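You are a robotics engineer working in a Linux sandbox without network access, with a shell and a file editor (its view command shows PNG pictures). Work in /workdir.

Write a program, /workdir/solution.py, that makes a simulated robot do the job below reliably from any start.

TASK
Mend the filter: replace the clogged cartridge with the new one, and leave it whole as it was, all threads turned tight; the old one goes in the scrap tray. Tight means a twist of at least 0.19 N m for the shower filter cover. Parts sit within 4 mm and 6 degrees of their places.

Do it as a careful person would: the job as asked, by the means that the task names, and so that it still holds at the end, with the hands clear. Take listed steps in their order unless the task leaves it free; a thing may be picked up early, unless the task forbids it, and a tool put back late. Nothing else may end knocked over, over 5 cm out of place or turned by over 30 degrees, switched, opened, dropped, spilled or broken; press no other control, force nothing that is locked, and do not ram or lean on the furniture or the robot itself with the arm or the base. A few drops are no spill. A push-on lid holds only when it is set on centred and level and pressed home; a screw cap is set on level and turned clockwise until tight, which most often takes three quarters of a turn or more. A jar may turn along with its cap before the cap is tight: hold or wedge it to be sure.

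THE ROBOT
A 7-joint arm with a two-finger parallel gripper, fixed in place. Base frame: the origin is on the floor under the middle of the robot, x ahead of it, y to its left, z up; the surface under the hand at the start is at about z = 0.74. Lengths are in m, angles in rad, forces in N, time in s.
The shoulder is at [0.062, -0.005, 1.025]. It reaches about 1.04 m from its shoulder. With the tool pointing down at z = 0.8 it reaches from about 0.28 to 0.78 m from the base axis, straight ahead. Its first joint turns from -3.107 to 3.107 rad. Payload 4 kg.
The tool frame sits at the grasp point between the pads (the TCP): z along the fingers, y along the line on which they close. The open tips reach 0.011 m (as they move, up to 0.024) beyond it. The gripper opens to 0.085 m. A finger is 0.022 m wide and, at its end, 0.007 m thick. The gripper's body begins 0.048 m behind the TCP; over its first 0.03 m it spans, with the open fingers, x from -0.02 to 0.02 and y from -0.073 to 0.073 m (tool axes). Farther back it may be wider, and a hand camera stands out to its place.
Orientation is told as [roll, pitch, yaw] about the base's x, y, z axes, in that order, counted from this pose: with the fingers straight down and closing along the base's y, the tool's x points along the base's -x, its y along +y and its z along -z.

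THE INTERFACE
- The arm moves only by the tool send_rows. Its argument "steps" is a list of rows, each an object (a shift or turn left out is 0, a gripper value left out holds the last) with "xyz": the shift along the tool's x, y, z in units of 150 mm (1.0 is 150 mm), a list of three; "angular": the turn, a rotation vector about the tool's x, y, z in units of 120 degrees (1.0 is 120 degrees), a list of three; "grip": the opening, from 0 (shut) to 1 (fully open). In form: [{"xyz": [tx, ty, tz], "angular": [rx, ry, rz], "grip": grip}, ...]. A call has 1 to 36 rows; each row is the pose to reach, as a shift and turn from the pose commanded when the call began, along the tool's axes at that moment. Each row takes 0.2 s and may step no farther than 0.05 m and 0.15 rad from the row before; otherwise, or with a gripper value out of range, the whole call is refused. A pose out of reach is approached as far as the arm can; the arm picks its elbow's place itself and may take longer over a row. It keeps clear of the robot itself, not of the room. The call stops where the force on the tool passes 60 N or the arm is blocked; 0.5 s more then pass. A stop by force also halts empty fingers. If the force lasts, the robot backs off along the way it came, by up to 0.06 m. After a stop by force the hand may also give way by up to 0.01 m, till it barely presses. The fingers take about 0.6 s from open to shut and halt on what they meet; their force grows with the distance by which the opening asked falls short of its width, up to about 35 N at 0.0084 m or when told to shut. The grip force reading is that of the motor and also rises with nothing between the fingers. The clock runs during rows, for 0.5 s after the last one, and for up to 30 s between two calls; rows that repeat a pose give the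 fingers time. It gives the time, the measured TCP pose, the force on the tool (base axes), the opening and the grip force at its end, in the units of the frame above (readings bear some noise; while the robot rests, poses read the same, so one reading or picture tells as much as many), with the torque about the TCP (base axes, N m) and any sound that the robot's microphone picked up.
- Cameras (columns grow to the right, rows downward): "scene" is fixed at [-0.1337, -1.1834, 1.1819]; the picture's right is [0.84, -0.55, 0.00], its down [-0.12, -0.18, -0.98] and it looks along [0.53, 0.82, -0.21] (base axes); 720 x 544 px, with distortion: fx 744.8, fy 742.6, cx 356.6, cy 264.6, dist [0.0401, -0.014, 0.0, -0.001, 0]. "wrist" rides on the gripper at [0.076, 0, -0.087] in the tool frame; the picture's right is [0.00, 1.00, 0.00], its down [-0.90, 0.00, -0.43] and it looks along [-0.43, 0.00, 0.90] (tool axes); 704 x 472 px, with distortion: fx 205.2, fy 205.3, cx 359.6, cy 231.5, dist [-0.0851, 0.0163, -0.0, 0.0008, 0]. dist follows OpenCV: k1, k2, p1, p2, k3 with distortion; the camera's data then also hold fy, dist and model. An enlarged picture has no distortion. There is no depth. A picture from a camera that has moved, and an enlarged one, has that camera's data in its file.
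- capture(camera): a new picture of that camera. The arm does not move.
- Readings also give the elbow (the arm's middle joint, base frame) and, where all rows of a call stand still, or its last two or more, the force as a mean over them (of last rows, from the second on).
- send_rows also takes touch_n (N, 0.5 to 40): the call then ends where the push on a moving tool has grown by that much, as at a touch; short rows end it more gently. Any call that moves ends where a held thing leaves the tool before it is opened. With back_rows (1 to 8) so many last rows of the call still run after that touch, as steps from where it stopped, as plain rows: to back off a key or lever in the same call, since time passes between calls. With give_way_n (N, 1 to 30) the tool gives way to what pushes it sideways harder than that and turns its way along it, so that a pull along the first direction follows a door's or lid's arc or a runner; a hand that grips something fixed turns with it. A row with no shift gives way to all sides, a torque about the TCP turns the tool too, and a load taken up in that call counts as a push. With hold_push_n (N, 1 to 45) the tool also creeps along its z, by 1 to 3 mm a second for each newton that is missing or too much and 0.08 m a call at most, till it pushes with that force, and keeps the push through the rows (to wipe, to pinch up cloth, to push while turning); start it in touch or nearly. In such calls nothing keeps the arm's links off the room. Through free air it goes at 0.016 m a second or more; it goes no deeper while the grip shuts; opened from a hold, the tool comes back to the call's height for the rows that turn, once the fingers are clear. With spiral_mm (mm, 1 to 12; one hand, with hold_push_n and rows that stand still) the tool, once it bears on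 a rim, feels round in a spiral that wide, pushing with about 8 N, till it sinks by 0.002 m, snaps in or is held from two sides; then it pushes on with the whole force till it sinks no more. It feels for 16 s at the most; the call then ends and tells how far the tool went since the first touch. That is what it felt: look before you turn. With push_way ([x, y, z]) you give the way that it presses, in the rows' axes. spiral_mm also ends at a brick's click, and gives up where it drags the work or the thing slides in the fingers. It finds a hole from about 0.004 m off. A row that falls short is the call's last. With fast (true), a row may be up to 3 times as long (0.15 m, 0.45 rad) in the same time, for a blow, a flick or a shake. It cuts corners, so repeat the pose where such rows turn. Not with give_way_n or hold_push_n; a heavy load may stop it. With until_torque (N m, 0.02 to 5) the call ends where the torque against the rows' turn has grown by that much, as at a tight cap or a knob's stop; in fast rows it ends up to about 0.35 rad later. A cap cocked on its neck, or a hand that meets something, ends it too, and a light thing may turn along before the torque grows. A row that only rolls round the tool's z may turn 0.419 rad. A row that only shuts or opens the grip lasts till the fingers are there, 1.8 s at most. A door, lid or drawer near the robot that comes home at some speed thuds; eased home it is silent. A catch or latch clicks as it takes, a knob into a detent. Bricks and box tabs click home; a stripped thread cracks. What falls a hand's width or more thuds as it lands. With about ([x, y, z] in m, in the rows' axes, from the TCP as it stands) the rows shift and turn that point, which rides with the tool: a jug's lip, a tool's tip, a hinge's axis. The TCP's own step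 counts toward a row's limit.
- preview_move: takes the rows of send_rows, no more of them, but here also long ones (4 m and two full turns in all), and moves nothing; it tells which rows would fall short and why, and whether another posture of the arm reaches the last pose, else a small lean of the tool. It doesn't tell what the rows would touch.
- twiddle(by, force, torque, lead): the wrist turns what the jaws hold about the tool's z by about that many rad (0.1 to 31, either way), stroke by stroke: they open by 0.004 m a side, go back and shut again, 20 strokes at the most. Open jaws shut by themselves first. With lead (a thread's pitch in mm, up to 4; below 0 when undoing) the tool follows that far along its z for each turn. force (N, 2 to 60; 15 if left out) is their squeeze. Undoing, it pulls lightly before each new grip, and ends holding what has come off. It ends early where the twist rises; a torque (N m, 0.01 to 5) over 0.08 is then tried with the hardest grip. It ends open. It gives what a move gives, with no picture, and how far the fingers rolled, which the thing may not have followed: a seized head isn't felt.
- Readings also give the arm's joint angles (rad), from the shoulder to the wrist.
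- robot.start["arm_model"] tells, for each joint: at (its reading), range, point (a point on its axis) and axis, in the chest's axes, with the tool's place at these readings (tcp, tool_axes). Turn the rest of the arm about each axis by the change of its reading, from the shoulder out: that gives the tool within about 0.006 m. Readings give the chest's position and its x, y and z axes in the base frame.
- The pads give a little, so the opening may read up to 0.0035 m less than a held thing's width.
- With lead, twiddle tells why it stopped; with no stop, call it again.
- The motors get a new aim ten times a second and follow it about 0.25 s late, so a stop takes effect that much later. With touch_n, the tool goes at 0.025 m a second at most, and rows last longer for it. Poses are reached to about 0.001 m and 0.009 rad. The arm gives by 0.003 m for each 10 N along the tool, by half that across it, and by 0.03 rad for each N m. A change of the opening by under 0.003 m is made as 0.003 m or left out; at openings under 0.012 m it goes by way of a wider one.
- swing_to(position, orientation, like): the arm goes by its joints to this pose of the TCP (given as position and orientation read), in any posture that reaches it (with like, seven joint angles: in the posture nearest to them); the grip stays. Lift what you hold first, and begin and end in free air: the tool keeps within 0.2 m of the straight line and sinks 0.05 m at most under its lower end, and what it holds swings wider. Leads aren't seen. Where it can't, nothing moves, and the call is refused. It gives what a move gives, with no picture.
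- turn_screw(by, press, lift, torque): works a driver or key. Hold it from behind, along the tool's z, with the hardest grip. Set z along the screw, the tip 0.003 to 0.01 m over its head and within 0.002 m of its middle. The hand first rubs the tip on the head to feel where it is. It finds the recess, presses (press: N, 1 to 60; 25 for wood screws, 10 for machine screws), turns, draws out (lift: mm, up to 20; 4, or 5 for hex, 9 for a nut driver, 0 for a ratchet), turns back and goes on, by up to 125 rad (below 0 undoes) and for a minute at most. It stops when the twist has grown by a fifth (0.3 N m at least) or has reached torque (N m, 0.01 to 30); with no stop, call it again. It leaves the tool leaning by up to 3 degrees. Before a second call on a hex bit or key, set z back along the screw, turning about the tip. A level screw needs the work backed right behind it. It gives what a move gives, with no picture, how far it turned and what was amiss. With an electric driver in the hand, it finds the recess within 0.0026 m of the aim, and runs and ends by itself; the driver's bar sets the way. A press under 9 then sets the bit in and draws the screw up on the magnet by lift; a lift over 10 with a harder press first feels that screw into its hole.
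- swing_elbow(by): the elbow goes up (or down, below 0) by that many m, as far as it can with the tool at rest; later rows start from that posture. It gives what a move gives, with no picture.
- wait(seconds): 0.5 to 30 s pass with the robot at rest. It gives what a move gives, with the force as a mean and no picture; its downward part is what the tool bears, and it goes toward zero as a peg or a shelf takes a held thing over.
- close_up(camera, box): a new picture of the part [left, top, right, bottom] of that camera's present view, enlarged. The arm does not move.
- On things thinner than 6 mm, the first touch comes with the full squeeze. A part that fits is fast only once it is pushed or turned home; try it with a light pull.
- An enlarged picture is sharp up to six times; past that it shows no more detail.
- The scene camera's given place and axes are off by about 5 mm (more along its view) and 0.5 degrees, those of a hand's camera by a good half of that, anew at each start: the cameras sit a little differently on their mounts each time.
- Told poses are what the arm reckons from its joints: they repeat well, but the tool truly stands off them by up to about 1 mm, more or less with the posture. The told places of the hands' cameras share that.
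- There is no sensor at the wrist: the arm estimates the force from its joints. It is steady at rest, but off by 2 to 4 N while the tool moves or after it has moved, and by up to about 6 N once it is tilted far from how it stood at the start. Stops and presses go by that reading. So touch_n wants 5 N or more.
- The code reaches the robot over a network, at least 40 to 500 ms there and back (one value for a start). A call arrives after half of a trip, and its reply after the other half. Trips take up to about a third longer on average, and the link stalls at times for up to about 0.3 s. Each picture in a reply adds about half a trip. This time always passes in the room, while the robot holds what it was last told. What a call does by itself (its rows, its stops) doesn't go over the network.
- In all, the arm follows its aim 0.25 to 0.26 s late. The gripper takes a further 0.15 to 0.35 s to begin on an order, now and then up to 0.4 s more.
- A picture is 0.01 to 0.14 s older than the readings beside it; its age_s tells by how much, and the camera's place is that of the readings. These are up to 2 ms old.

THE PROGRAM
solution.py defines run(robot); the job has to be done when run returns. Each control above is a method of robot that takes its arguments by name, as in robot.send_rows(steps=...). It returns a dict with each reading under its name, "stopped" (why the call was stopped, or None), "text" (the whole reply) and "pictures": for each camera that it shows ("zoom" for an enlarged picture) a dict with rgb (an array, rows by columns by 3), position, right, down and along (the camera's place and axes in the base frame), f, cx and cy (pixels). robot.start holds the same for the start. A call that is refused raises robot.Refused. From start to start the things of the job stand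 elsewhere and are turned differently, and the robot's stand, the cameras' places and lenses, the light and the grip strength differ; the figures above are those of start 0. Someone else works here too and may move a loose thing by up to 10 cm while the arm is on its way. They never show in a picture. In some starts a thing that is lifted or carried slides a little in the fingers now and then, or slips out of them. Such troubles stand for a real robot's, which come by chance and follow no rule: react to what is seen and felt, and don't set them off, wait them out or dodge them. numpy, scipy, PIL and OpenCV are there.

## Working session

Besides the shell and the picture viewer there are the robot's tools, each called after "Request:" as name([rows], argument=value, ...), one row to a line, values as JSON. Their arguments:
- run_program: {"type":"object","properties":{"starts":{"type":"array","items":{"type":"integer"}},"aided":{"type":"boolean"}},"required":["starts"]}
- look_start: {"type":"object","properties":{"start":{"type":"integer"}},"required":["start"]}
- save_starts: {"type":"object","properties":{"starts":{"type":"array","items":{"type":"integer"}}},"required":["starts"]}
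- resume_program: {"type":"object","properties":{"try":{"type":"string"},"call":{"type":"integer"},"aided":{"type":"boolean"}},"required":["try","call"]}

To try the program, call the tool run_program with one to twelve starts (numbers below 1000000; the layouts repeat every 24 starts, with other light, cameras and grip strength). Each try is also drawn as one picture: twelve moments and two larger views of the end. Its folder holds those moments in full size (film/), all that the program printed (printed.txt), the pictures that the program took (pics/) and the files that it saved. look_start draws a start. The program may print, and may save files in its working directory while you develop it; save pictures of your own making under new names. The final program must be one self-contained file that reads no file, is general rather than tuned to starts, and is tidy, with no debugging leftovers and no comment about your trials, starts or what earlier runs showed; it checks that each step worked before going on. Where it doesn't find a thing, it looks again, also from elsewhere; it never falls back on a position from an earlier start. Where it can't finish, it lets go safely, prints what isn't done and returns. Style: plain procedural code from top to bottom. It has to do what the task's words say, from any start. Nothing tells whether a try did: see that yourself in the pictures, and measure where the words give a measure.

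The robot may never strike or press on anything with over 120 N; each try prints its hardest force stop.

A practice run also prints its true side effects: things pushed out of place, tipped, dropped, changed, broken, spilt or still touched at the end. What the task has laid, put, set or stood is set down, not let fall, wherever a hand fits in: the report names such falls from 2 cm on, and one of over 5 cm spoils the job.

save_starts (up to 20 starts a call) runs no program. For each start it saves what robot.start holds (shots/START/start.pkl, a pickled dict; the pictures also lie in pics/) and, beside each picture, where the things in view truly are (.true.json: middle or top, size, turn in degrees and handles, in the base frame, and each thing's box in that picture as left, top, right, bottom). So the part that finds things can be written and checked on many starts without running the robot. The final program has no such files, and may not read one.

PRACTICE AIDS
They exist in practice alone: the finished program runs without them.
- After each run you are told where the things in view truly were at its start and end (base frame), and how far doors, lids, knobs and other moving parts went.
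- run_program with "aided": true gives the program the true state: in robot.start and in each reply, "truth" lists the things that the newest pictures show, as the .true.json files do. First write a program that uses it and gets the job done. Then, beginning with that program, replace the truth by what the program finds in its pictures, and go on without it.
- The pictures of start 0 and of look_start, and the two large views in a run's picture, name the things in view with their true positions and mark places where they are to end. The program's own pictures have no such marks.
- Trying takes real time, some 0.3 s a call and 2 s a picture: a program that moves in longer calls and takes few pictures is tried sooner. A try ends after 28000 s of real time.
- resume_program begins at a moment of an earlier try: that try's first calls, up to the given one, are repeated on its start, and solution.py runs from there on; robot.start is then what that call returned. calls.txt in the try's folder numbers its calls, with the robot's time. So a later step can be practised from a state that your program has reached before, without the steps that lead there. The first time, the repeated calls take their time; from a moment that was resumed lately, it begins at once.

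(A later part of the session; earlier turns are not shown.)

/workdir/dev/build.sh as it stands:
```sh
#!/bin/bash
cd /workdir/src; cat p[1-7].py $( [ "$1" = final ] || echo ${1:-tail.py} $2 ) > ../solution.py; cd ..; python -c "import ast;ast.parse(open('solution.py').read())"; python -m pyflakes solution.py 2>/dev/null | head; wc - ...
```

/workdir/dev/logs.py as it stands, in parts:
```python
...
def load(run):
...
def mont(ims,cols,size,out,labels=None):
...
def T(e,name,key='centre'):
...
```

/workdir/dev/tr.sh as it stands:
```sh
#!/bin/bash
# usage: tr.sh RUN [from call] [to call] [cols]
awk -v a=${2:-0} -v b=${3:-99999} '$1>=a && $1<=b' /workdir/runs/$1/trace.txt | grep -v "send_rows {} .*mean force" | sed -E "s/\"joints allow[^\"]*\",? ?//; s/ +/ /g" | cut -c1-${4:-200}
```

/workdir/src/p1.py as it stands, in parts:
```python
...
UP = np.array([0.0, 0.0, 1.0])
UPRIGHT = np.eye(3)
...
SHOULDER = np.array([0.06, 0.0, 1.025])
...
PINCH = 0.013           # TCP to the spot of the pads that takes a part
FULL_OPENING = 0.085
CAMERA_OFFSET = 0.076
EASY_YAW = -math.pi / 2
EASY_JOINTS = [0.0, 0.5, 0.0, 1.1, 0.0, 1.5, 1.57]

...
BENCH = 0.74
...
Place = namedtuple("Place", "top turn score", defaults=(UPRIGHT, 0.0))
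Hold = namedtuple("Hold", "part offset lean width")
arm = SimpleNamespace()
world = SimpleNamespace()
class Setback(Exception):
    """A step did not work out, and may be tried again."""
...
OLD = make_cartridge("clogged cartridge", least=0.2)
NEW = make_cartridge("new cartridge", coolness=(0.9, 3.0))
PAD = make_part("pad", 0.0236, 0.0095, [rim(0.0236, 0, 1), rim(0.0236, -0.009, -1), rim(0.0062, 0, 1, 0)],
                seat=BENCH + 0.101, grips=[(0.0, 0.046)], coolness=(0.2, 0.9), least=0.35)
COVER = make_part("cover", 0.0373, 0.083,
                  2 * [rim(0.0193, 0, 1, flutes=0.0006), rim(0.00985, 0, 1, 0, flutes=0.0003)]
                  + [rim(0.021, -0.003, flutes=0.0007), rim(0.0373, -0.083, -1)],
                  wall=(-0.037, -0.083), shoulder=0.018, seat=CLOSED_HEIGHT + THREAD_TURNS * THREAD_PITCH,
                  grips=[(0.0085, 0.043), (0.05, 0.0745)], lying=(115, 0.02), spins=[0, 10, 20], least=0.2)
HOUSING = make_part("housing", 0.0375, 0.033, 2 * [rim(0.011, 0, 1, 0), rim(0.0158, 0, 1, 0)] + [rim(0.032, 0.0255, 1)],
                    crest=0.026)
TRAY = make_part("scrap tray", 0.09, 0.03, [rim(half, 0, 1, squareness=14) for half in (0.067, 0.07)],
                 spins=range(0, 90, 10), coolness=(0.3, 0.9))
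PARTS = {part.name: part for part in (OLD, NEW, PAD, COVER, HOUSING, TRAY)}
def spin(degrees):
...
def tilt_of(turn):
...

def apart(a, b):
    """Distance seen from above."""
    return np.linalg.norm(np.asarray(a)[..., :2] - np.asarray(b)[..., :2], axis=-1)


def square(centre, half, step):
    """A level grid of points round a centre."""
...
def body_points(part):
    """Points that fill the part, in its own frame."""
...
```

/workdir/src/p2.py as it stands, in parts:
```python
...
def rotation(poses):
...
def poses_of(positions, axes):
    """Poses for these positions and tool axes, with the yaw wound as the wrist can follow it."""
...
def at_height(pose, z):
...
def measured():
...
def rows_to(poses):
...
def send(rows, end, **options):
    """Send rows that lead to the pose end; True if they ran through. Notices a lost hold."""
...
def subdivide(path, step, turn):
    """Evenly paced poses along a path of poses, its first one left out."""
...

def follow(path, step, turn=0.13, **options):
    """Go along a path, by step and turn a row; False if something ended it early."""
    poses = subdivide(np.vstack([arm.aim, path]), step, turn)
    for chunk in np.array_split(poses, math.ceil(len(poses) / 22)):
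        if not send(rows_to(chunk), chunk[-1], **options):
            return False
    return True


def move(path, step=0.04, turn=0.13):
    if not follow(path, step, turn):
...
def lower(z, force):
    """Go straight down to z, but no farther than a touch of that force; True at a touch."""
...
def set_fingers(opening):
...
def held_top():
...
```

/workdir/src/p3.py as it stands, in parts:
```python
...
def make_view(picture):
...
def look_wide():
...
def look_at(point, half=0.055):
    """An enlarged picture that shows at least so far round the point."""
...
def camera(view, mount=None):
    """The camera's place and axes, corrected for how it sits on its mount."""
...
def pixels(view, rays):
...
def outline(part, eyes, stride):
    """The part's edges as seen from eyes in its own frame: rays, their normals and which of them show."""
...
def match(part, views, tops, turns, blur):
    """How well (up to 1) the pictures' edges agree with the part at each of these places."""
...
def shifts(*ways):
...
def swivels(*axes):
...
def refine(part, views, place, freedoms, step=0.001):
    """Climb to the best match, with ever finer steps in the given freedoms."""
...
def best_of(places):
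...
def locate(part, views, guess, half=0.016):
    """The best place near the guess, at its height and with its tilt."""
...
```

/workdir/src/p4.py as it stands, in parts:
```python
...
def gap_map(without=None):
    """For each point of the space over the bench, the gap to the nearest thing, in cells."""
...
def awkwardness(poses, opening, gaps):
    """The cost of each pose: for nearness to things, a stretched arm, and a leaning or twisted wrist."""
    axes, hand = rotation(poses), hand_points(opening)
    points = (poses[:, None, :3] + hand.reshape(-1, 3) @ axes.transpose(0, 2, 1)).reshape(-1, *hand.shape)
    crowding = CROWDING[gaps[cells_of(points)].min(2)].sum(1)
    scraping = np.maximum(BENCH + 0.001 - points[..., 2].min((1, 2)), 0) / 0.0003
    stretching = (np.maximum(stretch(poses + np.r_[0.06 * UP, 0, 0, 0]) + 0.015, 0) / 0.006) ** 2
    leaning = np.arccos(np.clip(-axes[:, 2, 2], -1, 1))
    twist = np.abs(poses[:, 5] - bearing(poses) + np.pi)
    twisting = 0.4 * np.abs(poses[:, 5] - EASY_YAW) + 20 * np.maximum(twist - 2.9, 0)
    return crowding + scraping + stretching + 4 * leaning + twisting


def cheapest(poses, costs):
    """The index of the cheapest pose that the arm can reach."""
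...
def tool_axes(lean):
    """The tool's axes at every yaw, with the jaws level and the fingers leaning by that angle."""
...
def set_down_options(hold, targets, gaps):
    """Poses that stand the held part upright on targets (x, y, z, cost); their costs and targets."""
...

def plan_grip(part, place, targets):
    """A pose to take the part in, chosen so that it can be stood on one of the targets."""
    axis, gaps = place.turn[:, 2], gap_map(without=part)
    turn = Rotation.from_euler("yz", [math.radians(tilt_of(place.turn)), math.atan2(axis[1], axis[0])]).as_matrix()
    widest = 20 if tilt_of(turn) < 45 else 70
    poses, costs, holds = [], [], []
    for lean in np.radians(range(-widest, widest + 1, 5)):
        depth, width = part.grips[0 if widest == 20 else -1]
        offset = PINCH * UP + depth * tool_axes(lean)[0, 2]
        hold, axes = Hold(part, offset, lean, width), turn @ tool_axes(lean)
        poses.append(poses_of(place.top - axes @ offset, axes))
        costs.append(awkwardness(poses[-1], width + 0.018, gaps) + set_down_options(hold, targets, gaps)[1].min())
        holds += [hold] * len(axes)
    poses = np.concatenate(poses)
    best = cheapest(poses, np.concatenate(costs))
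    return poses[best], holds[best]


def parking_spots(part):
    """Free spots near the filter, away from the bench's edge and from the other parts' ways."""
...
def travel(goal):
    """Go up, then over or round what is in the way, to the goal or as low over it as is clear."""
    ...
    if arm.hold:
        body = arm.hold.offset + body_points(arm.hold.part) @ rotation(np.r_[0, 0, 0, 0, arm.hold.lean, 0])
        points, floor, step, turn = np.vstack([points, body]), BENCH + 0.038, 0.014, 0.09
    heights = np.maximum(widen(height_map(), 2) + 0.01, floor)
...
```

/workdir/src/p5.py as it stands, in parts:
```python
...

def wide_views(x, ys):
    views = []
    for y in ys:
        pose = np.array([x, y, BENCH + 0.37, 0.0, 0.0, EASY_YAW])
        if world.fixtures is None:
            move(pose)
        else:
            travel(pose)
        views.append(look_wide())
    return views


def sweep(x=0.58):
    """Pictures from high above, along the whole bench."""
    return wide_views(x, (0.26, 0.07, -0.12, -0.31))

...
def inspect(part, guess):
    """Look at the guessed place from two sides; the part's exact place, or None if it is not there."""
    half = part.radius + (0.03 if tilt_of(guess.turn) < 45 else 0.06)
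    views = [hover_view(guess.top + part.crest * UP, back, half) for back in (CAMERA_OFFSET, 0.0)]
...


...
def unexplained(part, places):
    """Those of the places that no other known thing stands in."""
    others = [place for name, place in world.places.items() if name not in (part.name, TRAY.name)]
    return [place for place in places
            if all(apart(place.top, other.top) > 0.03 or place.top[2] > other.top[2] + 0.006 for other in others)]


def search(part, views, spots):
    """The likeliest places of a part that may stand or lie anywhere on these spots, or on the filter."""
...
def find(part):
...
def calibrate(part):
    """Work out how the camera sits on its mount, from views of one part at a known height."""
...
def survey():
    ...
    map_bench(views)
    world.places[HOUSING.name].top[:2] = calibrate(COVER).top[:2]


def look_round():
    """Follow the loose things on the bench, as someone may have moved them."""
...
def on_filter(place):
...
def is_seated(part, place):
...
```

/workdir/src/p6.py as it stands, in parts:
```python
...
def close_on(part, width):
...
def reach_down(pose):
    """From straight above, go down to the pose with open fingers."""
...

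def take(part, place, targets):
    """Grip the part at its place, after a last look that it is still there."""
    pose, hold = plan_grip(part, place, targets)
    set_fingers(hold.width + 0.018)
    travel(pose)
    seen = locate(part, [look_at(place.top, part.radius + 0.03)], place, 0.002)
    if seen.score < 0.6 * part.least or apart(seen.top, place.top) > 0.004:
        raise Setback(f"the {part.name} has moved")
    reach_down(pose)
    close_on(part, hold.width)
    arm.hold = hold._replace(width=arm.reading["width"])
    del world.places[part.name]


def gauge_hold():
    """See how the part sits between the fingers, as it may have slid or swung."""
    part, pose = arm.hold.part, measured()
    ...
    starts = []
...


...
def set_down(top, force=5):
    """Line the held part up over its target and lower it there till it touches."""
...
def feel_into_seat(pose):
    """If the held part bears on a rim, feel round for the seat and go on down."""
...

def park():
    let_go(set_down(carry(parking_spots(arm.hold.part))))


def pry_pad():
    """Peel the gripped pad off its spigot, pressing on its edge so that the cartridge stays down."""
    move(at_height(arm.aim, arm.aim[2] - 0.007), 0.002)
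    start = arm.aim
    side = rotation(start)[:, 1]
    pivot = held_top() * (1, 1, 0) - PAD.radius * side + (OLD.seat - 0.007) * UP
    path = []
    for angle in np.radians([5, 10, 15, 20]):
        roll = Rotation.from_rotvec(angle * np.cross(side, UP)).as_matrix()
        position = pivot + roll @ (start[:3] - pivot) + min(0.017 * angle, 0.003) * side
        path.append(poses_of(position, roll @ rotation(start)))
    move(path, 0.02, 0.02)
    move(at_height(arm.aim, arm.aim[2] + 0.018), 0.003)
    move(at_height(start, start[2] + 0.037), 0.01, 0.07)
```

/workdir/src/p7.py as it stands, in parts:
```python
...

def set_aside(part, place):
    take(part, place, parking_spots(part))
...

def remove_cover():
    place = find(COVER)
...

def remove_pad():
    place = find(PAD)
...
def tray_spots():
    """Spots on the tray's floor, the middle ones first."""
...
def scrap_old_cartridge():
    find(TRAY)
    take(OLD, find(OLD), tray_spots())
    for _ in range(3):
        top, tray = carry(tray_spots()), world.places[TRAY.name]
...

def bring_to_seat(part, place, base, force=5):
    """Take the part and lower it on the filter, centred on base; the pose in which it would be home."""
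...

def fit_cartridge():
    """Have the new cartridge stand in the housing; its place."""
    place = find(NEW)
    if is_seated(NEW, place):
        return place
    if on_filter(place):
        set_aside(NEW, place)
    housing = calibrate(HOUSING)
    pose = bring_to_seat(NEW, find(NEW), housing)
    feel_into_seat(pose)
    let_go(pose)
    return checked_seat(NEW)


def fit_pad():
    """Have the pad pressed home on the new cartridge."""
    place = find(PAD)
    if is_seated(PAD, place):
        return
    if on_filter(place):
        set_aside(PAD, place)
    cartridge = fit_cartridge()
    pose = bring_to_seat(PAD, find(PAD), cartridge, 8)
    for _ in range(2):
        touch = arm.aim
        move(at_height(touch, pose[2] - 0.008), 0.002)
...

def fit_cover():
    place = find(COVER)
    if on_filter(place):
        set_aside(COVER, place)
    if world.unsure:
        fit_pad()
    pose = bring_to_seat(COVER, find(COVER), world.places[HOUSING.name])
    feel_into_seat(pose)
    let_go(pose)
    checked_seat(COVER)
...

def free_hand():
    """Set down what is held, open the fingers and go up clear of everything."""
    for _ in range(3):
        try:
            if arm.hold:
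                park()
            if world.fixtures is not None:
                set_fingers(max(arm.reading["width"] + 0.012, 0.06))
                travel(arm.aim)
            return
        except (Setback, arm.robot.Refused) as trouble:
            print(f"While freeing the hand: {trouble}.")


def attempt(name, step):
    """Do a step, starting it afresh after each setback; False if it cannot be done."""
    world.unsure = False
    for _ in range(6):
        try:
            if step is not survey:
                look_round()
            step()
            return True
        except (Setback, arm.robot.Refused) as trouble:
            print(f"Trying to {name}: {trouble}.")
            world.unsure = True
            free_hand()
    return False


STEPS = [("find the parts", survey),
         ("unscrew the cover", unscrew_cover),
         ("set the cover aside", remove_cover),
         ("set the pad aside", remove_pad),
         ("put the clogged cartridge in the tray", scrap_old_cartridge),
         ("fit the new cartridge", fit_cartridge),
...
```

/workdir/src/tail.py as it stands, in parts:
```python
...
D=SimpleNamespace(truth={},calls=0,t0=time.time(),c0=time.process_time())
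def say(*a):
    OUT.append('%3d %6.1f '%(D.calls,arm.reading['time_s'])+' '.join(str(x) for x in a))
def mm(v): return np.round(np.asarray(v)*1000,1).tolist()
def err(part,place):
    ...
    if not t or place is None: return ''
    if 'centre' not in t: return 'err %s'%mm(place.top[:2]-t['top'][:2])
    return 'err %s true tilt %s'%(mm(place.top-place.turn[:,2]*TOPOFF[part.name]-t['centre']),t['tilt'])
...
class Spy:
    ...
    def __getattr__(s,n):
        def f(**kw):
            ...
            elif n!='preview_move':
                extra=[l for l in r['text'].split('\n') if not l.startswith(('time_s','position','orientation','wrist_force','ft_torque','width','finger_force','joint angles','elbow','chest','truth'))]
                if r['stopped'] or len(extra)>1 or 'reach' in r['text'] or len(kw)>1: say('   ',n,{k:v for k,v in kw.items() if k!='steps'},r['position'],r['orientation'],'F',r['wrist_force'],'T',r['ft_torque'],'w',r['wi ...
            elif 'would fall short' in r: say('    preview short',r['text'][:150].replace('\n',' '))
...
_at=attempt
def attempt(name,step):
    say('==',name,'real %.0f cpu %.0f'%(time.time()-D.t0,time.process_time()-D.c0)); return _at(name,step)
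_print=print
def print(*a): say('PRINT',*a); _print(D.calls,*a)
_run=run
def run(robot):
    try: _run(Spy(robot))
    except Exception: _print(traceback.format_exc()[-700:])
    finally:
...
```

View /tmp/m.png

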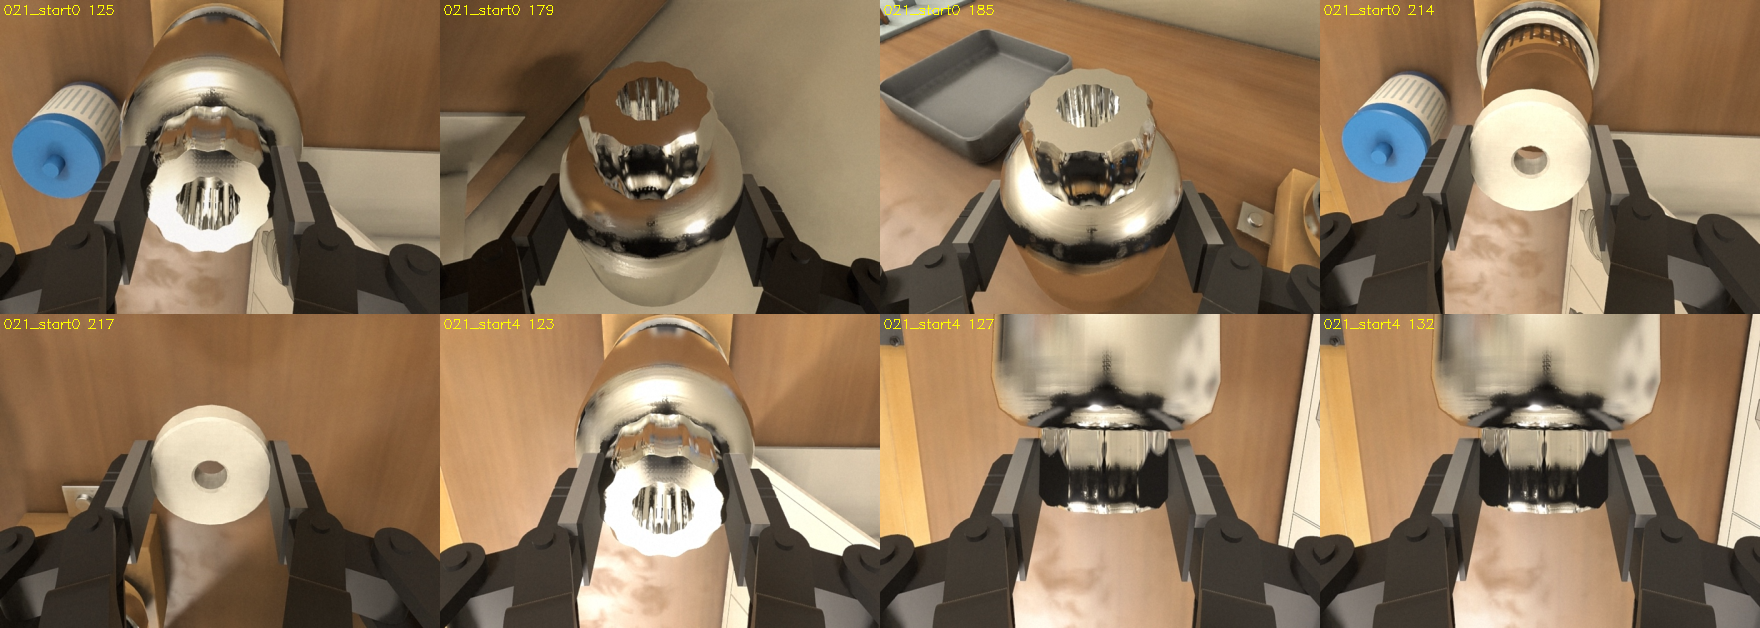

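```bash
cd /workdir; cat > dev/off.py <<'E'
import sys,time,warnings; warnings.simplefilter('ignore'); sys.path.insert(0,'/workdir/dev')
from logs import *
exec(''.join(open(f'/workdir/src/p{i}.py').read() for i in range(1,8)))
TN={'cover':'shower filter cover','pad':'sediment pad','housing':'shower filter housing'}
TOPOFF={'cover':0.042,'pad':0.005,'housing':0.001,'new cartridge':0.0255,'clogged cartridge':0.0255}
def mm(v): return np.round(np.asarray(v)*1000,1).tolist()
def true_top(e,part):
    c=T(e,TN.get(part.name,part.name)); return None if c is None else c+TOPOFF[part.name]*UP
def draw(part,view,place,rgb,col=(0,255,0)):
    im=rgb.copy(); eye,axes=camera(view); top,turn=place.top,place.turn
    rays,n,s=outline(part,((eye-top)@turn)[None],2)
    w=pixels(view,rays[0]@turn.T@axes.T)
    for p in w[s[0]]:
        if abs(p).max()<5000: cv2.circle(im,(int(p[0]*16),int(p[1]*16)),24,col,-1,cv2.LINE_AA,4)
    return im
def setup(e):
    world.mount=e.get('mount',np.zeros(6)); world.wood_tint=e.get('wood',-0.62)
    arm.reading=dict(position=e['p'],orientation=e['o'],width=e['w']); arm.aim=np.r_[e['p'],e['o']]
    if e.get('hold'): arm.hold=Hold(PARTS[e['hold'][0]],e['hold'][1],e['hold'][2],e['w'])
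E
cat > /tmp/v.py <<'E'
exec(open('dev/off.py').read())
L=[e for r in ('021_start0','021_start4') for e in load(r) if e['hold'] and e['tag'] in(125,217,123)]
ims=[]
for e in L:
    setup(e); part=arm.hold.part; v=make_view(e['pic']); t=true_top(e,part); axes=rotation(measured())
    print(mm(held_top()-t))
    for a in part.spins:
        p=refine(part,[v],Place(t,spin(a)),shifts(axes[:,0],axes[:,2])+swivels(axes[:,1])); print(e['tag'],match(part,[v],t[None],spin(a),0.0004),mm(p.top-t),tilt_of(p.turn),p.score)
        p=refine(part,[v],Place(t,spin(a)),shifts(*UPRIGHT)); print('   xyz',mm(p.top-t),p.score)
    ims.append(draw(part,v,Place(t),e['pic']['rgb']))
mont(ims,3,(616,440),'/tmp/m.png')
E
python /tmp/v.py
```

```text
[0.6, 0.1, -0.3]
125 [0.18717352] [-0.0, 0.4, -0.1] 0.2020496900606055 0.37769497955460896
   xyz [-0.5, 0.4, -0.1] 0.4574000100670567
125 [0.28057396] [-0.0, 0.4, -0.1] 0.19574537646680726 0.37799977042081867
   xyz [-0.5, 0.4, -0.1] 0.45761242473205543
125 [0.24879161] [-0.0, 0.5, 0.0] 0.10292233149824755 0.3762303666016903
   xyz [-0.5, 0.4, -0.1] 0.45754984251745323
[0.9, 0.8, 1.3]
217 [0.15587997] [0.0, 1.6, 0.9] 0.0 0.5345143381725239
   xyz [-0.4, 1.3, 0.2] 0.6285909706170116
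[-0.7, -0.1, -1.0]
123 [0.11437116] [-0.0, 3.1, 3.1] 0.19630585586343632 0.16854979904754694
   xyz [-1.8, 0.6, -0.0] 0.45454516682835766
123 [0.12696658] [-0.0, 3.1, 3.1] 0.19277805703106668 0.16857742915187154
   xyz [-1.8, 0.6, -0.0] 0.4551262765593222
123 [0.13963955] [-0.0, -0.0, -1.4] 1.5362598443952504 0.18087545223882062
   xyz [-1.8, 0.6, -0.0] 0.4543896181871688
```

View /tmp/m.png

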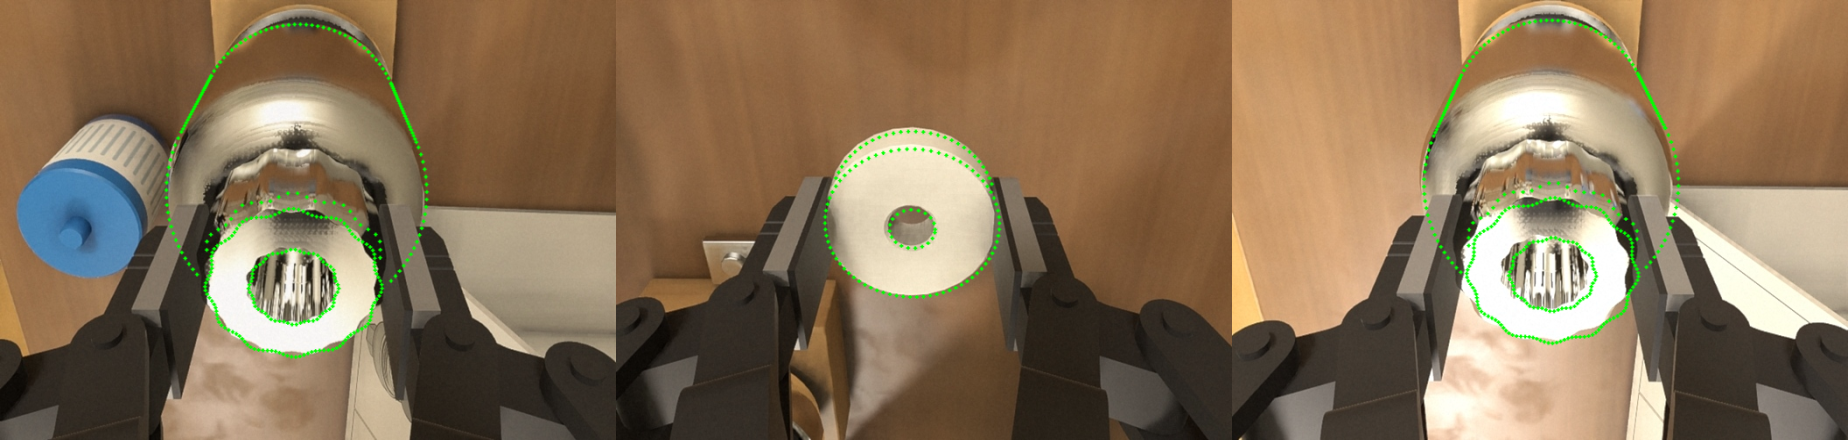

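```bash
cd /workdir/src; cat > /tmp/ed.py <<'E'
def sub(f,a,b):
    s=open('/workdir/src/'+f).read(); assert s.count(a)==1,(f,a,s.count(a)); open('/workdir/src/'+f,'w').write(s.replace(a,b))
def func(f,name,new):
    import re
    s=open('/workdir/src/'+f).read(); m=re.search(r'^def %s\(.*?(?=^\S|\Z)'%name,s[:],re.S|re.M)
    i=s.index('def %s('%name); j=re.search(r'\n\n\n(?=\S)|\n*\Z',s[i:]); 
    if new.strip(): s=s[:i]+new.strip('\n')+s[i+j.start():]
    else: s=s[:i]+s[i+j.end():]
    open('/workdir/src/'+f,'w').write(s)
E
cat > /tmp/e1.py <<'E'
exec(open('/tmp/ed.py').read())
sub('p1.py','''CAMERA_OFFSET = 0.076
''','''CAMERA_OFFSET = 0.076
MOST_LEAN = math.radians(72)      # of the hand against a part that it can still stand on the bench
''')
func('p2.py','follow','''
def follow(path, step, turn=0.13, **options):
    """Go along a path, by step and turn a row, and come to rest; False if something ended it early."""
    poses = subdivide(np.vstack([arm.aim, path]), step, turn)
    poses = np.vstack([poses, poses[-1], poses[-1]])
    for chunk in np.array_split(poses, math.ceil(len(poses) / 23)):
        if not send(rows_to(chunk), chunk[-1], **options):
            return False
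    return True
''')
func('p4.py','plan_grip','''
def plan_grip(part, place, targets):
    """A pose to take the part in, chosen so that it can be stood on one of the targets if at all."""
    axis, gaps = place.turn[:, 2], gap_map(without=part)
    turn = Rotation.from_euler("yz", [math.radians(tilt_of(place.turn)), math.atan2(axis[1], axis[0])]).as_matrix()
    widest, (depth, width) = (140, part.grips[-1]) if is_toppled(place) else (20, part.grips[0])
    poses, costs, holds = [], [], []
    for lean in np.radians(range(-widest, widest + 1, 5)):
        offset = PINCH * UP + depth * tool_axes(lean)[0, 2]
        hold, axes = Hold(part, offset, lean, width), turn @ tool_axes(lean)
        onward = set_down_options(hold, targets, gaps)[1].min() if abs(lean) < MOST_LEAN else 14
        poses.append(poses_of(place.top - axes @ offset, axes))
        costs.append(awkwardness(poses[-1], width + 0.018, gaps) + onward)
        holds += [hold] * len(axes)
    poses = np.concatenate(poses)
    best = cheapest(poses, np.concatenate(costs))
    return poses[best], holds[best]
''')
sub('p4.py','4 * leaning + twisting','2 * leaning + 2 * leaning ** 3 + twisting')
sub('p4.py','''        body = arm.hold.offset + body_points(arm.hold.part) @ rotation(np.r_[0, 0, 0, 0, arm.hold.lean, 0])
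''','''        body = arm.hold.offset + body_points(arm.hold.part) @ tool_axes(arm.hold.lean)[0]
''')
sub('p1.py','''def apart(a, b):''','''def is_toppled(place):
    return tilt_of(place.turn) > 45


def apart(a, b):''')
sub('p5.py','(0.03 if tilt_of(guess.turn) < 45 else 0.06)','(0.06 if is_toppled(guess) else 0.03)')
sub('p5.py','''    world.places[HOUSING.name].top[:2] = calibrate(COVER).top[:2]
''','''    axis = calibrate(COVER).top[:2]
    for part, height in ((HOUSING, BENCH + HOUSING.height), (OLD, OLD.seat), (PAD, PAD.seat)):
        world.places[part.name] = Place(np.r_[axis, height])
''')
func('p6.py','take','''
def take(part, place, targets):
    """Grip the part at its place, after a last look that it is still there."""
    pose, hold = plan_grip(part, place, targets)
    set_fingers(hold.width + 0.018)
    travel(pose)
    seen = locate(part, [look_at(place.top, part.radius + 0.03)], place, 0.002)
    if seen.score < 0.7 * part.least or apart(seen.top, place.top) > 0.004:
        if apart(find(part).top, place.top) > 0.004:
            raise Setback(f"the {part.name} has moved")
        travel(pose)
    reach_down(pose)
    close_on(part, hold.width)
    arm.hold = hold._replace(width=arm.reading["width"])
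    del world.places[part.name]
''')
func('p6.py','gauge_hold','''
def held_place():
    return Place(held_top(), rotation(measured()) @ tool_axes(arm.hold.lean)[0].T)


def gauge_hold():
    """See how the part sits between the fingers, as it may have slid or swung."""
    part, pose, expected = arm.hold.part, measured(), held_place()
    axes = rotation(pose)
    pinch = pose[:3] + PINCH * axes[:, 2]
    views = [look_at(expected.top - 0.3 * part.height * expected.turn[:, 2])]
    slides = square(0, 0.014, 0.002) @ axes.T[[0, 2, 1]]
    shifted = []
    for swing in Rotation.from_rotvec(np.outer(np.radians(range(-70, 71, 5)), axes[:, 1])).as_matrix():
        tops = pinch + swing @ (expected.top - pinch) + slides
        scores = match(part, views, tops, swing @ expected.turn, 0.0015)
        shifted.append(Place(tops[scores.argmax()], swing @ expected.turn, scores.max()))
    freedoms = shifts(*axes.T) + swivels(axes[:, 1])
    same, other = (best_of(refine(part, views, start._replace(turn=start.turn @ spin(degrees)), freedoms)
                           for degrees in part.spins) for start in (expected, best_of(shifted)))
    place = other if other.score > 1.2 * same.score else same
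    if place.score > part.least:
        up = place.turn[:, 2] @ axes
        arm.hold = arm.hold._replace(offset=(place.top - pose[:3]) @ axes, lean=math.atan2(up[0], -up[2]))
    return place
''')
func('p6.py','carry','''
def lift():
    travel(arm.aim)
    gauge_hold()


def carry(targets):
    """Bring the held part upright over the best of the targets; that target."""
    poses, costs, tops = set_down_options(arm.hold, targets, gap_map())
    best = cheapest(poses, costs)
    travel(poses[best])
    return tops[best]
''')
func('p6.py','let_go','''
def release():
    world.places[arm.hold.part.name] = held_place()
    width, arm.hold = arm.hold.width, None
    set_fingers(width + 0.018)
    travel(arm.aim)


def let_go(pose):
    """Release the part, if it has come down as far as this pose would have it."""
    if measured()[2] > pose[2] + 0.005:
        raise Setback(f"the {arm.hold.part.name} did not come down to its place")
    release()


def lay_down():
    """Lay the held part on a free spot as it lies in the hand, with its top towards the robot."""
    part, place, pose = arm.hold.part, held_place(), measured()
    body = place.top + body_points(part) @ place.turn.T
    grip = pose[:3] - np.r_[body[:, :2].mean(0), body[:, 2].min() - BENCH]
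    spots = parking_spots(part)
    poses, costs = [], []
    for turn in map(spin, range(0, 360, 20)):
        axes = np.broadcast_to(turn @ rotation(pose), (len(spots), 3, 3))
        poses.append(poses_of(spots[:, :3] * (1, 1, 0) + turn @ grip, axes))
        costs.append(spots[:, 3] + 5 * (turn @ place.turn)[0, 2])
    poses = np.concatenate(poses)
    pose = poses[cheapest(poses, np.concatenate(costs) + awkwardness(poses, FULL_OPENING, gap_map()))]
    travel(pose)
    if not lower(pose[2] - 0.03, 5):
        raise Setback(f"nothing bears the {part.name}")
    release()
    world.strayed.add(part.name)
''')
func('p6.py','park','''
def park():
    """Lift the held part and stand it on a free spot, or lay it there if the hold allows no more."""
    lift()
    if abs(arm.hold.lean) < MOST_LEAN + 0.05:
        let_go(set_down(carry(parking_spots(arm.hold.part))))
    else:
        lay_down()


def find_standing(part):
    """Find the part, and stand it up first if it has toppled."""
    for _ in range(4):
        place = find(part)
        if not is_toppled(place):
            return place
        take(part, place, parking_spots(part))
        park()
    raise Setback(f"the {part.name} does not stay upright")
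''')
func('p7.py','remove_cover','''
def clear_off(part):
    """Have the part stand on the bench, off the filter; its place."""
    place = find_standing(part)
    if not on_filter(place):
        return place
    take(part, place, parking_spots(part))
    if part is PAD and place.top[2] < PAD.seat + 0.005 and tilt_of(place.turn) < 8:
        pry_pad()
    park()
    place = find_standing(part)
    if on_filter(place):
        raise Setback(f"the {part.name} is still on the filter")
    return place
''')
func('p7.py','remove_pad','')
func('p7.py','set_aside','')
sub('p7.py','''    take(OLD, find(OLD), tray_spots())
''','''    take(OLD, find_standing(OLD), tray_spots())
    lift()
''')
func('p7.py','bring_to_seat','''
def bring_to_seat(part, base, force=5):
    """Take the part and lower it on the filter, centred on base; the pose in which it would be home."""
    target = np.array([[*base.top[:2], part.seat, 0.0]])
    take(part, clear_off(part), target)
    lift()
    return set_down(carry(target), force)


def is_fitted(part):
    """Whether the part sits right. If it is on the filter but amiss, it is set aside."""
    if part.name not in world.strayed and not on_filter(world.places[part.name]):
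        return False
    if is_seated(part, find(part)):
        return True
    clear_off(part)
    return False
''')
func('p7.py','fit_cartridge','''
def fit_cartridge():
    if is_fitted(NEW):
        return
    pose = bring_to_seat(NEW, find(HOUSING))
    feel_into_seat(pose)
    let_go(pose)
    check_seat(NEW)
''')
func('p7.py','fit_pad','''
def fit_pad():
    if is_fitted(PAD):
        return
    fit_cartridge()
    pose = bring_to_seat(PAD, world.places[NEW.name], 8)
    move(at_height(arm.aim, pose[2] - 0.007), 0.002)
    move(at_height(arm.aim, pose[2]), 0.004)
    let_go(pose)
    check_seat(PAD)
''')
func('p7.py','checked_seat','''
def check_seat(part):
    if not is_seated(part, find(part)):
        raise Setback(f"the {part.name} does not sit right")
''')
func('p7.py','fit_cover','''
def fit_cover():
    clear_off(COVER)
    fit_pad()
    pose = bring_to_seat(COVER, world.places[HOUSING.name])
    feel_into_seat(pose)
    let_go(pose)
    check_seat(COVER)
''')
func('p7.py','free_hand','''
def free_hand():
    """Set down what is held, open the fingers and go up clear of everything."""
    for put_away in (park, park, lay_down, lay_down):
        try:
            if arm.hold:
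                put_away()
            if world.fixtures is not None:
                set_fingers(max(arm.reading["width"] + 0.012, 0.06))
                travel(arm.aim)
            return True
        except (Setback, arm.robot.Refused) as trouble:
            print(f"While freeing the hand: {trouble}.")
    return False
''')
func('p7.py','attempt','''
def attempt(name, step):
    """Do a step, starting it afresh after each setback; False if it cannot be done."""
    for _ in range(6):
        try:
            if step is not survey:
                look_round()
            step()
            return True
        except (Setback, arm.robot.Refused) as trouble:
            print(f"Trying to {name}: {trouble}.")
            if not free_hand():
                break
    return False
''')
sub('p7.py','remove_cover),','lambda: clear_off(COVER)),')
sub('p7.py','remove_pad),','lambda: clear_off(PAD)),')
sub('tail.py',"    if 'centre' not in t: return 'err %s'%mm(place.top[:2]-t['top'][:2])","    if part is TRAY: return 'err %s'%mm(place.top[:2]-t.get('top',t.get('centre'))[:2])")
sub('tail.py',"""'elbow','chest','truth'))]""","""'elbow','chest','truth','mean force','joints allow'))]""")
sub('tail.py',"if r['stopped'] or len(extra)>1 or 'reach' in r['text'] or len(kw)>1:","if n!='swing_to' and (r['stopped'] or extra or 'hold_push_n' in kw):")
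E
python /tmp/e1.py && ../dev/build.sh
```

```text
1261 solution.py
```

Request:
run_program(starts=[0,4,2], aided=true)

```text
start 0: the program ran to its end; ended at 587 s after 296 calls; force stops 0; side effects: none; picture: runs/022_start0/film.png
truly, at the start (base frame, m): new cartridge middle [0.517, -0.099, 0.773], turned 66.0 degrees; shower filter cover middle [0.615, -0.05, 0.827], turned -90.0 degrees; scrap tray top [0.62, 0.27, 0.744], turned -90.0 degrees; scrap tray middle [0.62, 0.27, 0.755], turned -90.0 degrees
truly, at the end (base frame, m): new cartridge middle [0.517, -0.099, 0.773], turned 66.0 degrees; sediment pad middle [0.54, 0.07, 0.745], turned -89.0 degrees; shower filter cover middle [0.721, 0.055, 0.782], turned 29.0 degrees; clogged cartridge middle [0.621, 0.27, 0.777], turned -88.0 degrees; scrap tray middle [0.62, 0.27, 0.755], turned -90.0 degrees; forked post middle [0.71, 0.555, 0.784], turned -50.0 degrees; short divider middle [0.605, 0.555, 0.765], turned -90.0 degrees; short divider middle [0.655, 0.555, 0.765], turned -90.0 degrees
229 Trying to put the clogged cartridge in the tray: the arm was stopped: out of reach.
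242 Trying to put the clogged cartridge in the tray: the arm was stopped: out of reach.
255 Trying to put the clogged cartridge in the tray: the arm was stopped: out of reach.
268 Trying to put the clogged cartridge in the tray: the arm was stopped: out of reach.
281 Trying to put the clogged cartridge in the tray: the arm was stopped: out of reach.
294 Trying to put the clogged cartridge in the tray: the arm was stopped: out of reach.
296 Not done: put the clogged cartridge in the tray, fit the new cartridge, fit the pad, set the cover on, screw the cover tight.
296  587.1 end real 624 cpu 115

start 4: the program ran to its end; ended at 786 s after 396 calls; force stops 0; side effects: none; picture: runs/022_start4/film.png
truly, at the start (base frame, m): new cartridge middle [0.77, 0.113, 0.773], turned 159.0 degrees; shower filter cover middle [0.565, 0.0, 0.827], turned -90.0 degrees; scrap tray top [0.57, 0.32, 0.744], turned -90.0 degrees; leaflet middle [0.721, -0.275, 0.873], turned -90.0 degrees; shower filter housing middle [0.565, 0.0, 0.772], turned -90.0 degrees
truly, at the end (base frame, m): new cartridge middle [0.77, 0.113, 0.773], turned 159.0 degrees; sediment pad middle [0.505, 0.119, 0.745], turned -89.0 degrees; shower filter cover middle [0.505, -0.136, 0.782], turned -92.0 degrees; clogged cartridge middle [0.57, 0.319, 0.777], turned -88.0 degrees; scrap tray top [0.57, 0.32, 0.744], turned -90.0 degrees; leaflet middle [0.721, -0.275, 0.873], turned -90.0 degrees
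250 Trying to put the clogged cartridge in the tray: the scrap tray is not to be seen.
280 Trying to put the clogged cartridge in the tray: the scrap tray is not to be seen.
304 Trying to put the clogged cartridge in the tray: the scrap tray is not to be seen.
334 Trying to put the clogged cartridge in the tray: the scrap tray is not to be seen.
364 Trying to put the clogged cartridge in the tray: the scrap tray is not to be seen.
394 Trying to put the clogged cartridge in the tray: the scrap tray is not to be seen.
396 Not done: put the clogged cartridge in the tray, fit the new cartridge, fit the pad, set the cover on, screw the cover tight.
396  785.5 end real 881 cpu 249

start 2: the program ran to its end; ended at 670 s after 295 calls; force stops 0; side effects: none; picture: runs/022_start2/film.png
truly, at the start (base frame, m): new cartridge middle [0.73, -0.298, 0.773], turned -86.0 degrees; shower filter cover middle [0.715, -0.1, 0.827], turned -90.0 degrees; scrap tray top [0.72, 0.22, 0.744], turned -90.0 degrees; shower filter housing middle [0.715, -0.1, 0.772], turned -90.0 degrees; scrap tray middle [0.72, 0.22, 0.755], turned -90.0 degrees
truly, at the end (base frame, m): new cartridge middle [0.73, -0.298, 0.773], turned -86.0 degrees; sediment pad middle [0.642, -0.206, 0.745], turned -90.0 degrees; shower filter cover middle [0.646, 0.033, 0.782], turned -103.0 degrees; clogged cartridge middle [0.72, 0.22, 0.777], turned -85.0 degrees; scrap tray top [0.72, 0.22, 0.744], turned -90.0 degrees; scrap tray middle [0.72, 0.22, 0.755], turned -90.0 degrees; short divider middle [0.705, 0.505, 0.765], turned -90.0 degrees; short divider middle [0.755, 0.505, 0.765], turned -90.0 degrees; forked post middle [0.81, 0.505, 0.784], turned -50.0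 degrees
123 Trying to set the cover aside: the cover slipped out of the fingers.
228 Trying to put the clogged cartridge in the tray: the arm was stopped: out of reach.
241 Trying to put the clogged cartridge in the tray: the arm was stopped: out of reach.
254 Trying to put the clogged cartridge in the tray: the arm was stopped: out of reach.
267 Trying to put the clogged cartridge in the tray: the arm was stopped: out of reach.
280 Trying to put the clogged cartridge in the tray: the arm was stopped: out of reach.
293 Trying to put the clogged cartridge in the tray: the arm was stopped: out of reach.
295 Not done: put the clogged cartridge in the tray, fit the new cartridge, fit the pad, set the cover on, screw the cover tight.
295  669.8 end real 677 cpu 130
```

```bash
cd /workdir; dev/tr.sh 022_start0 100 232 170; echo; dev/tr.sh 022_start2 110 140 170; dev/tr.sh 022_start2 215 230 170; echo;  dev/tr.sh 022_start4 205 252 230
```

```text
103 264.0 == set the cover aside real 303 cpu 49
113 278.4 fit cover [614.2, -50.5, 874.1] tilt 0.0 sc 0.40 err [-0.8, -0.5, -0.9] true tilt 0
114 278.4 grip cover [614.2, -50.5, 878.6] [-0.0, 0.0, -90.0] lean 0
123 294.5 gauge cover [613.4, -49.9, 933.9] tilt 0.4 sc 0.42 err [-0.7, -0.2, -1.1] true tilt 0 off [0.2, -0.9, 4.6] lean 0.4 w 0.0439
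125 301.2 carried [719.5, 54.6, 823.0] [720.3, 54.4, 865.6] [0.0, 0.0, -90.0]
126 301.2 gauge cover [719.6, 54.8, 861.6] tilt 0.6 sc 0.48 err [-1.2, 0.2, -0.4] true tilt 1 off [0.4, -1.2, 3.9] lean -0.2 w 0.0439
129 306.4 send_rows {'touch_n': 5} [0.7206, 0.054, 0.8268] [0.0, -0.005, -1.574] F [0.5, 0.2, 1.2] T [0.1, -0.04, 0.2] w 0.0439 ["stopped in row 12: the force on the tool
129 309.6 touch excess -0.1
138 318.0 fit cover [720.1, 54.4, 823.0] tilt 0.1 sc 0.49 err [-0.9, -0.7, -1.0] true tilt 0
138 318.0 == set the pad aside real 359 cpu 61
148 336.4 fit pad [614.5, -50.5, 840.1] tilt 0.0 sc 0.59 err [-0.5, -0.5, -0.9] true tilt 0
149 336.4 grip pad [614.5, -50.5, 853.1] [0.0, 0.0, -90.0] lean 0
161 359.3 gauge pad [613.9, -49.3, 870.1] tilt 0.7 sc 0.60 err [-1.1, 0.6, -0.9] true tilt 1 off [1.1, -1.1, 12.9] lean 0.9 w 0.0461
163 364.2 carried [539.5, 69.6, 749.5] [540.6, 68.3, 800.4] [0.0, 1.0, -90.0]
164 364.2 gauge pad [539.7, 69.8, 788.4] tilt 0.2 sc 0.63 err [-0.3, 0.8, -0.6] true tilt 1 off [1.0, -0.6, 12.8] lean 1.1 w 0.0461
168 368.8 send_rows {'touch_n': 5} [0.54, 0.0685, 0.7624] [0.004, 0.017, -1.571] F [-0.5, 0.5, 0.4] T [-0.11, -0.11, -0.05] w 0.0461 ["stopped in row 12: the force on the
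168 372.0 touch excess 0.2
177 382.3 fit pad [540.1, 69.7, 749.8] tilt 0.3 sc 0.71 err [0.1, -0.3, -0.2] true tilt 0
177 382.3 == put the clogged cartridge in the tray real 430 cpu 68
187 399.9 fit scrap tray [620.0, 270.0, 768.9] tilt 0.0 sc 0.62 err [0.0, -0.0]
193 408.3 fit clogged cartridge [615.7, -50.6, 829.8] tilt 0.0 sc 0.50 err [-0.3, -0.6, -0.8] true tilt 0
194 408.3 grip clogged cartridge [615.7, -50.6, 825.8] [0.0, 0.0, -90.0] lean 0
205 426.9 gauge clogged cartridge [614.2, -49.0, 868.0] tilt 0.4 sc 0.46 err [-0.9, 1.2, -0.5] true tilt 0 off [0.6, -1.1, -4.6] lean -0.3 w 0.054
208 434.8 carried [620.0, 270.0, 803.0] [621.1, 269.4, 833.3] [0.0, -0.0, -90.0]
210 434.8 gauge clogged cartridge [619.2, 270.2, 837.0] tilt 1.0 sc 0.49 err [-0.9, -0.3, -1.5] true tilt 0 off [0.4, -1.1, -4.0] lean 1.1 w 0.054
213 440.0 send_rows {'touch_n': 5} [0.6215, 0.2697, 0.7982] [-0.005, 0.019, -1.576] F [0.2, 0.2, -1.6] T [0.05, -0.14, 0.02] w 0.054 ["stopped in row 11: the force on the
213 443.0 touch excess -0.8
222 451.6 fit clogged cartridge [620.8, 270.0, 801.7] tilt 0.3 sc 0.55 err [-0.4, 0.0, -0.8] true tilt 0
228 457.2 fit scrap tray [620.0, 269.8, 769.1] tilt 0.0 sc 0.62 err [0.0, -0.3]
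229 457.2 send_rows {} [0.6148, 0.2873, 1.1039] [0.005, 0.002, -1.566] F [0.4, -0.7, 0.1] T [0.2, 0.09, -0.11] w 0.072 ['out of reach, approached as far as the arm can: r
229 462.4 PRINT Trying to put the clogged cartridge in the tray: the arm was stopped: out of reach.

110 295.1 grip cover [713.7, -101.2, 879.4] [-0.0, 0.0, -90.0] lean 0
121 316.9 gauge cover [713.2, -101.3, 933.4] tilt 0.7 sc 0.47 err [-1.1, 0.1, -0.6] true tilt 0 off [0.2, -0.5, 4.9] lean -0.6 w 0.0436
123 316.9 send_rows {} [0.64, 0.0344, 0.8671] [-0.007, -0.012, -1.576] F [0.1, 0.5, -0.4] T [-0.08, -0.11, -0.06] w 0.0327 ['stopped in row 17: the held thing left the to
123 324.9 carry SETBACK the cover slipped out of the fingers
123 324.9 PRINT Trying to set the cover aside: the cover slipped out of the fingers.
133 344.7 search ['cover [644.3, 31.8, 823.0] tilt 0.0 sc 0.42 err [-1.7, -1.2, -1.0] true tilt 0', 'cover [697.2, -75.9, 760.0] tilt 115.9 sc 0.23 err [72.9, -139.8, -3.
139 366.3 fit cover [645.2, 31.7, 822.1] tilt 0.0 sc 0.43 err [-0.8, -1.3, -1.9] true tilt 0
139 366.3 == set the pad aside real 398 cpu 77
221 515.3 fit clogged cartridge [718.9, 219.0, 801.8] tilt 0.2 sc 0.59 err [-1.0, -1.0, -0.7] true tilt 0
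227 522.3 fit scrap tray [718.9, 219.1, 768.9] tilt 0.0 sc 0.62 err [-1.1, -0.9]
228 522.3 send_rows {} [0.6326, 0.2567, 1.0954] [0.0, 0.0, -1.565] F [-0.7, -0.6, 0.3] T [-0.17, -0.31, -0.01] w 0.0719 ['out of reach, approached as far as the arm can: 
228 527.8 PRINT Trying to put the clogged cartridge in the tray: the arm was stopped: out of reach.

207 406.4 carried [569.1, 320.4, 803.0] [570.0, 319.3, 833.8] [0.0, -1.0, -90.0]
209 406.4 gauge clogged cartridge [568.6, 320.1, 836.9] tilt 1.4 sc 0.52 err [-1.4, 0.5, -0.6] true tilt 1 off [0.5, -1.0, -3.9] lean 0.8 w 0.0539
211 409.8 send_rows {'touch_n': 5} [0.5701, 0.3201, 0.7989] [-0.003, 0.007, -1.571] F [0.1, -0.5, -2.1] T [0.23, 0.06, -0.13] w 0.0539 ["stopped in row 12: the force on the tool changed by as much as was asked; the commanded pose 
211 412.7 touch excess -0.2
220 420.4 fit clogged cartridge [568.9, 319.9, 802.4] tilt 0.4 sc 0.61 err [-1.2, 0.8, -0.1] true tilt 0
226 425.1 fit scrap tray [569.4, 320.5, 769.5] tilt 0.0 sc 0.66 err [-0.6, 0.5]
230 432.0 search ['scrap tray [572.9, 289.8, 770.0] tilt 0.0 sc 0.25 err [2.9, -30.2]', 'scrap tray [529.4, 320.4, 770.0] tilt 0.0 sc 0.24 err [-40.6, 0.4]']
236 439.9 fit scrap tray [569.4, 320.3, 769.4] tilt 0.0 sc 0.71 err [-0.6, 0.3]
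242 445.8 fit scrap tray [553.4, 320.1, 769.4] tilt 0.0 sc 0.32 err [-16.6, 0.1]
250 457.6 search []
250 457.6 PRINT Trying to put the clogged cartridge in the tray: the scrap tray is not to be seen.
```

```bash
cd /workdir/src; cat > /tmp/e1.py <<'E'
exec(open('/tmp/ed.py').read())
func('p5.py','wide_views','''
def wide_views(x, ys):
    """Pictures from high above these spots, or as near to them as the arm reaches."""
    views = []
    for y in ys:
        spot = np.array([x, y]) - SHOULDER[:2]
        spot = SHOULDER[:2] + spot * min(1.0, 0.605 / np.linalg.norm(spot))
        pose = np.r_[spot, BENCH + 0.37, 0.0, 0.0, EASY_YAW]
        if world.fixtures is None:
            move(pose)
        else:
            travel(pose)
        views.append(look_wide())
    return views
''')
sub('p5.py','''    others = [place for name, place in world.places.items() if name not in (part.name, TRAY.name)]
''','''    others = [place for name, place in world.places.items()
              if name != part.name and name not in world.strayed and TRAY.name not in (name, part.name)]
''')
sub('tail.py',"""return _at(name,step)""","""pickle.dump((arm.aim,{k:v for k,v in vars(world).items() if k!='sweep_lines'},name),open('state_%d.pkl'%D.calls,'wb')); return _at(name,step)""")
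sub('tail.py',"""    try: _run(Spy(robot))
""","""    try: MAIN(Spy(robot))
""")
sub('tail.py',"_run=run\n","MAIN=run\n")
sub('tail.py',"""'world','x'""" if 0 else "OUT.append('%3d","OUT.append('%3d")
open('/workdir/src/tail.py','a').write('''def restore(robot,run_dir,call):
    aim,w,name=pickle.load(open('/workdir/runs/%s/state_%d.pkl'%(run_dir,call),'rb'))
    vars(world).update(w); arm.robot,arm.hold,arm.aim=robot,None,aim; arm.reading=robot.wait(seconds=0.5); D.calls+=call
    return [n for n,_ in STEPS].index(name)
def go_on(first,last=99):
    for name,step in STEPS[first:last]:
        if not attempt(name,step): print('FAILED',name); return
''')
E
python /tmp/e1.py && ../dev/build.sh
```

```text
1272 solution.py
```

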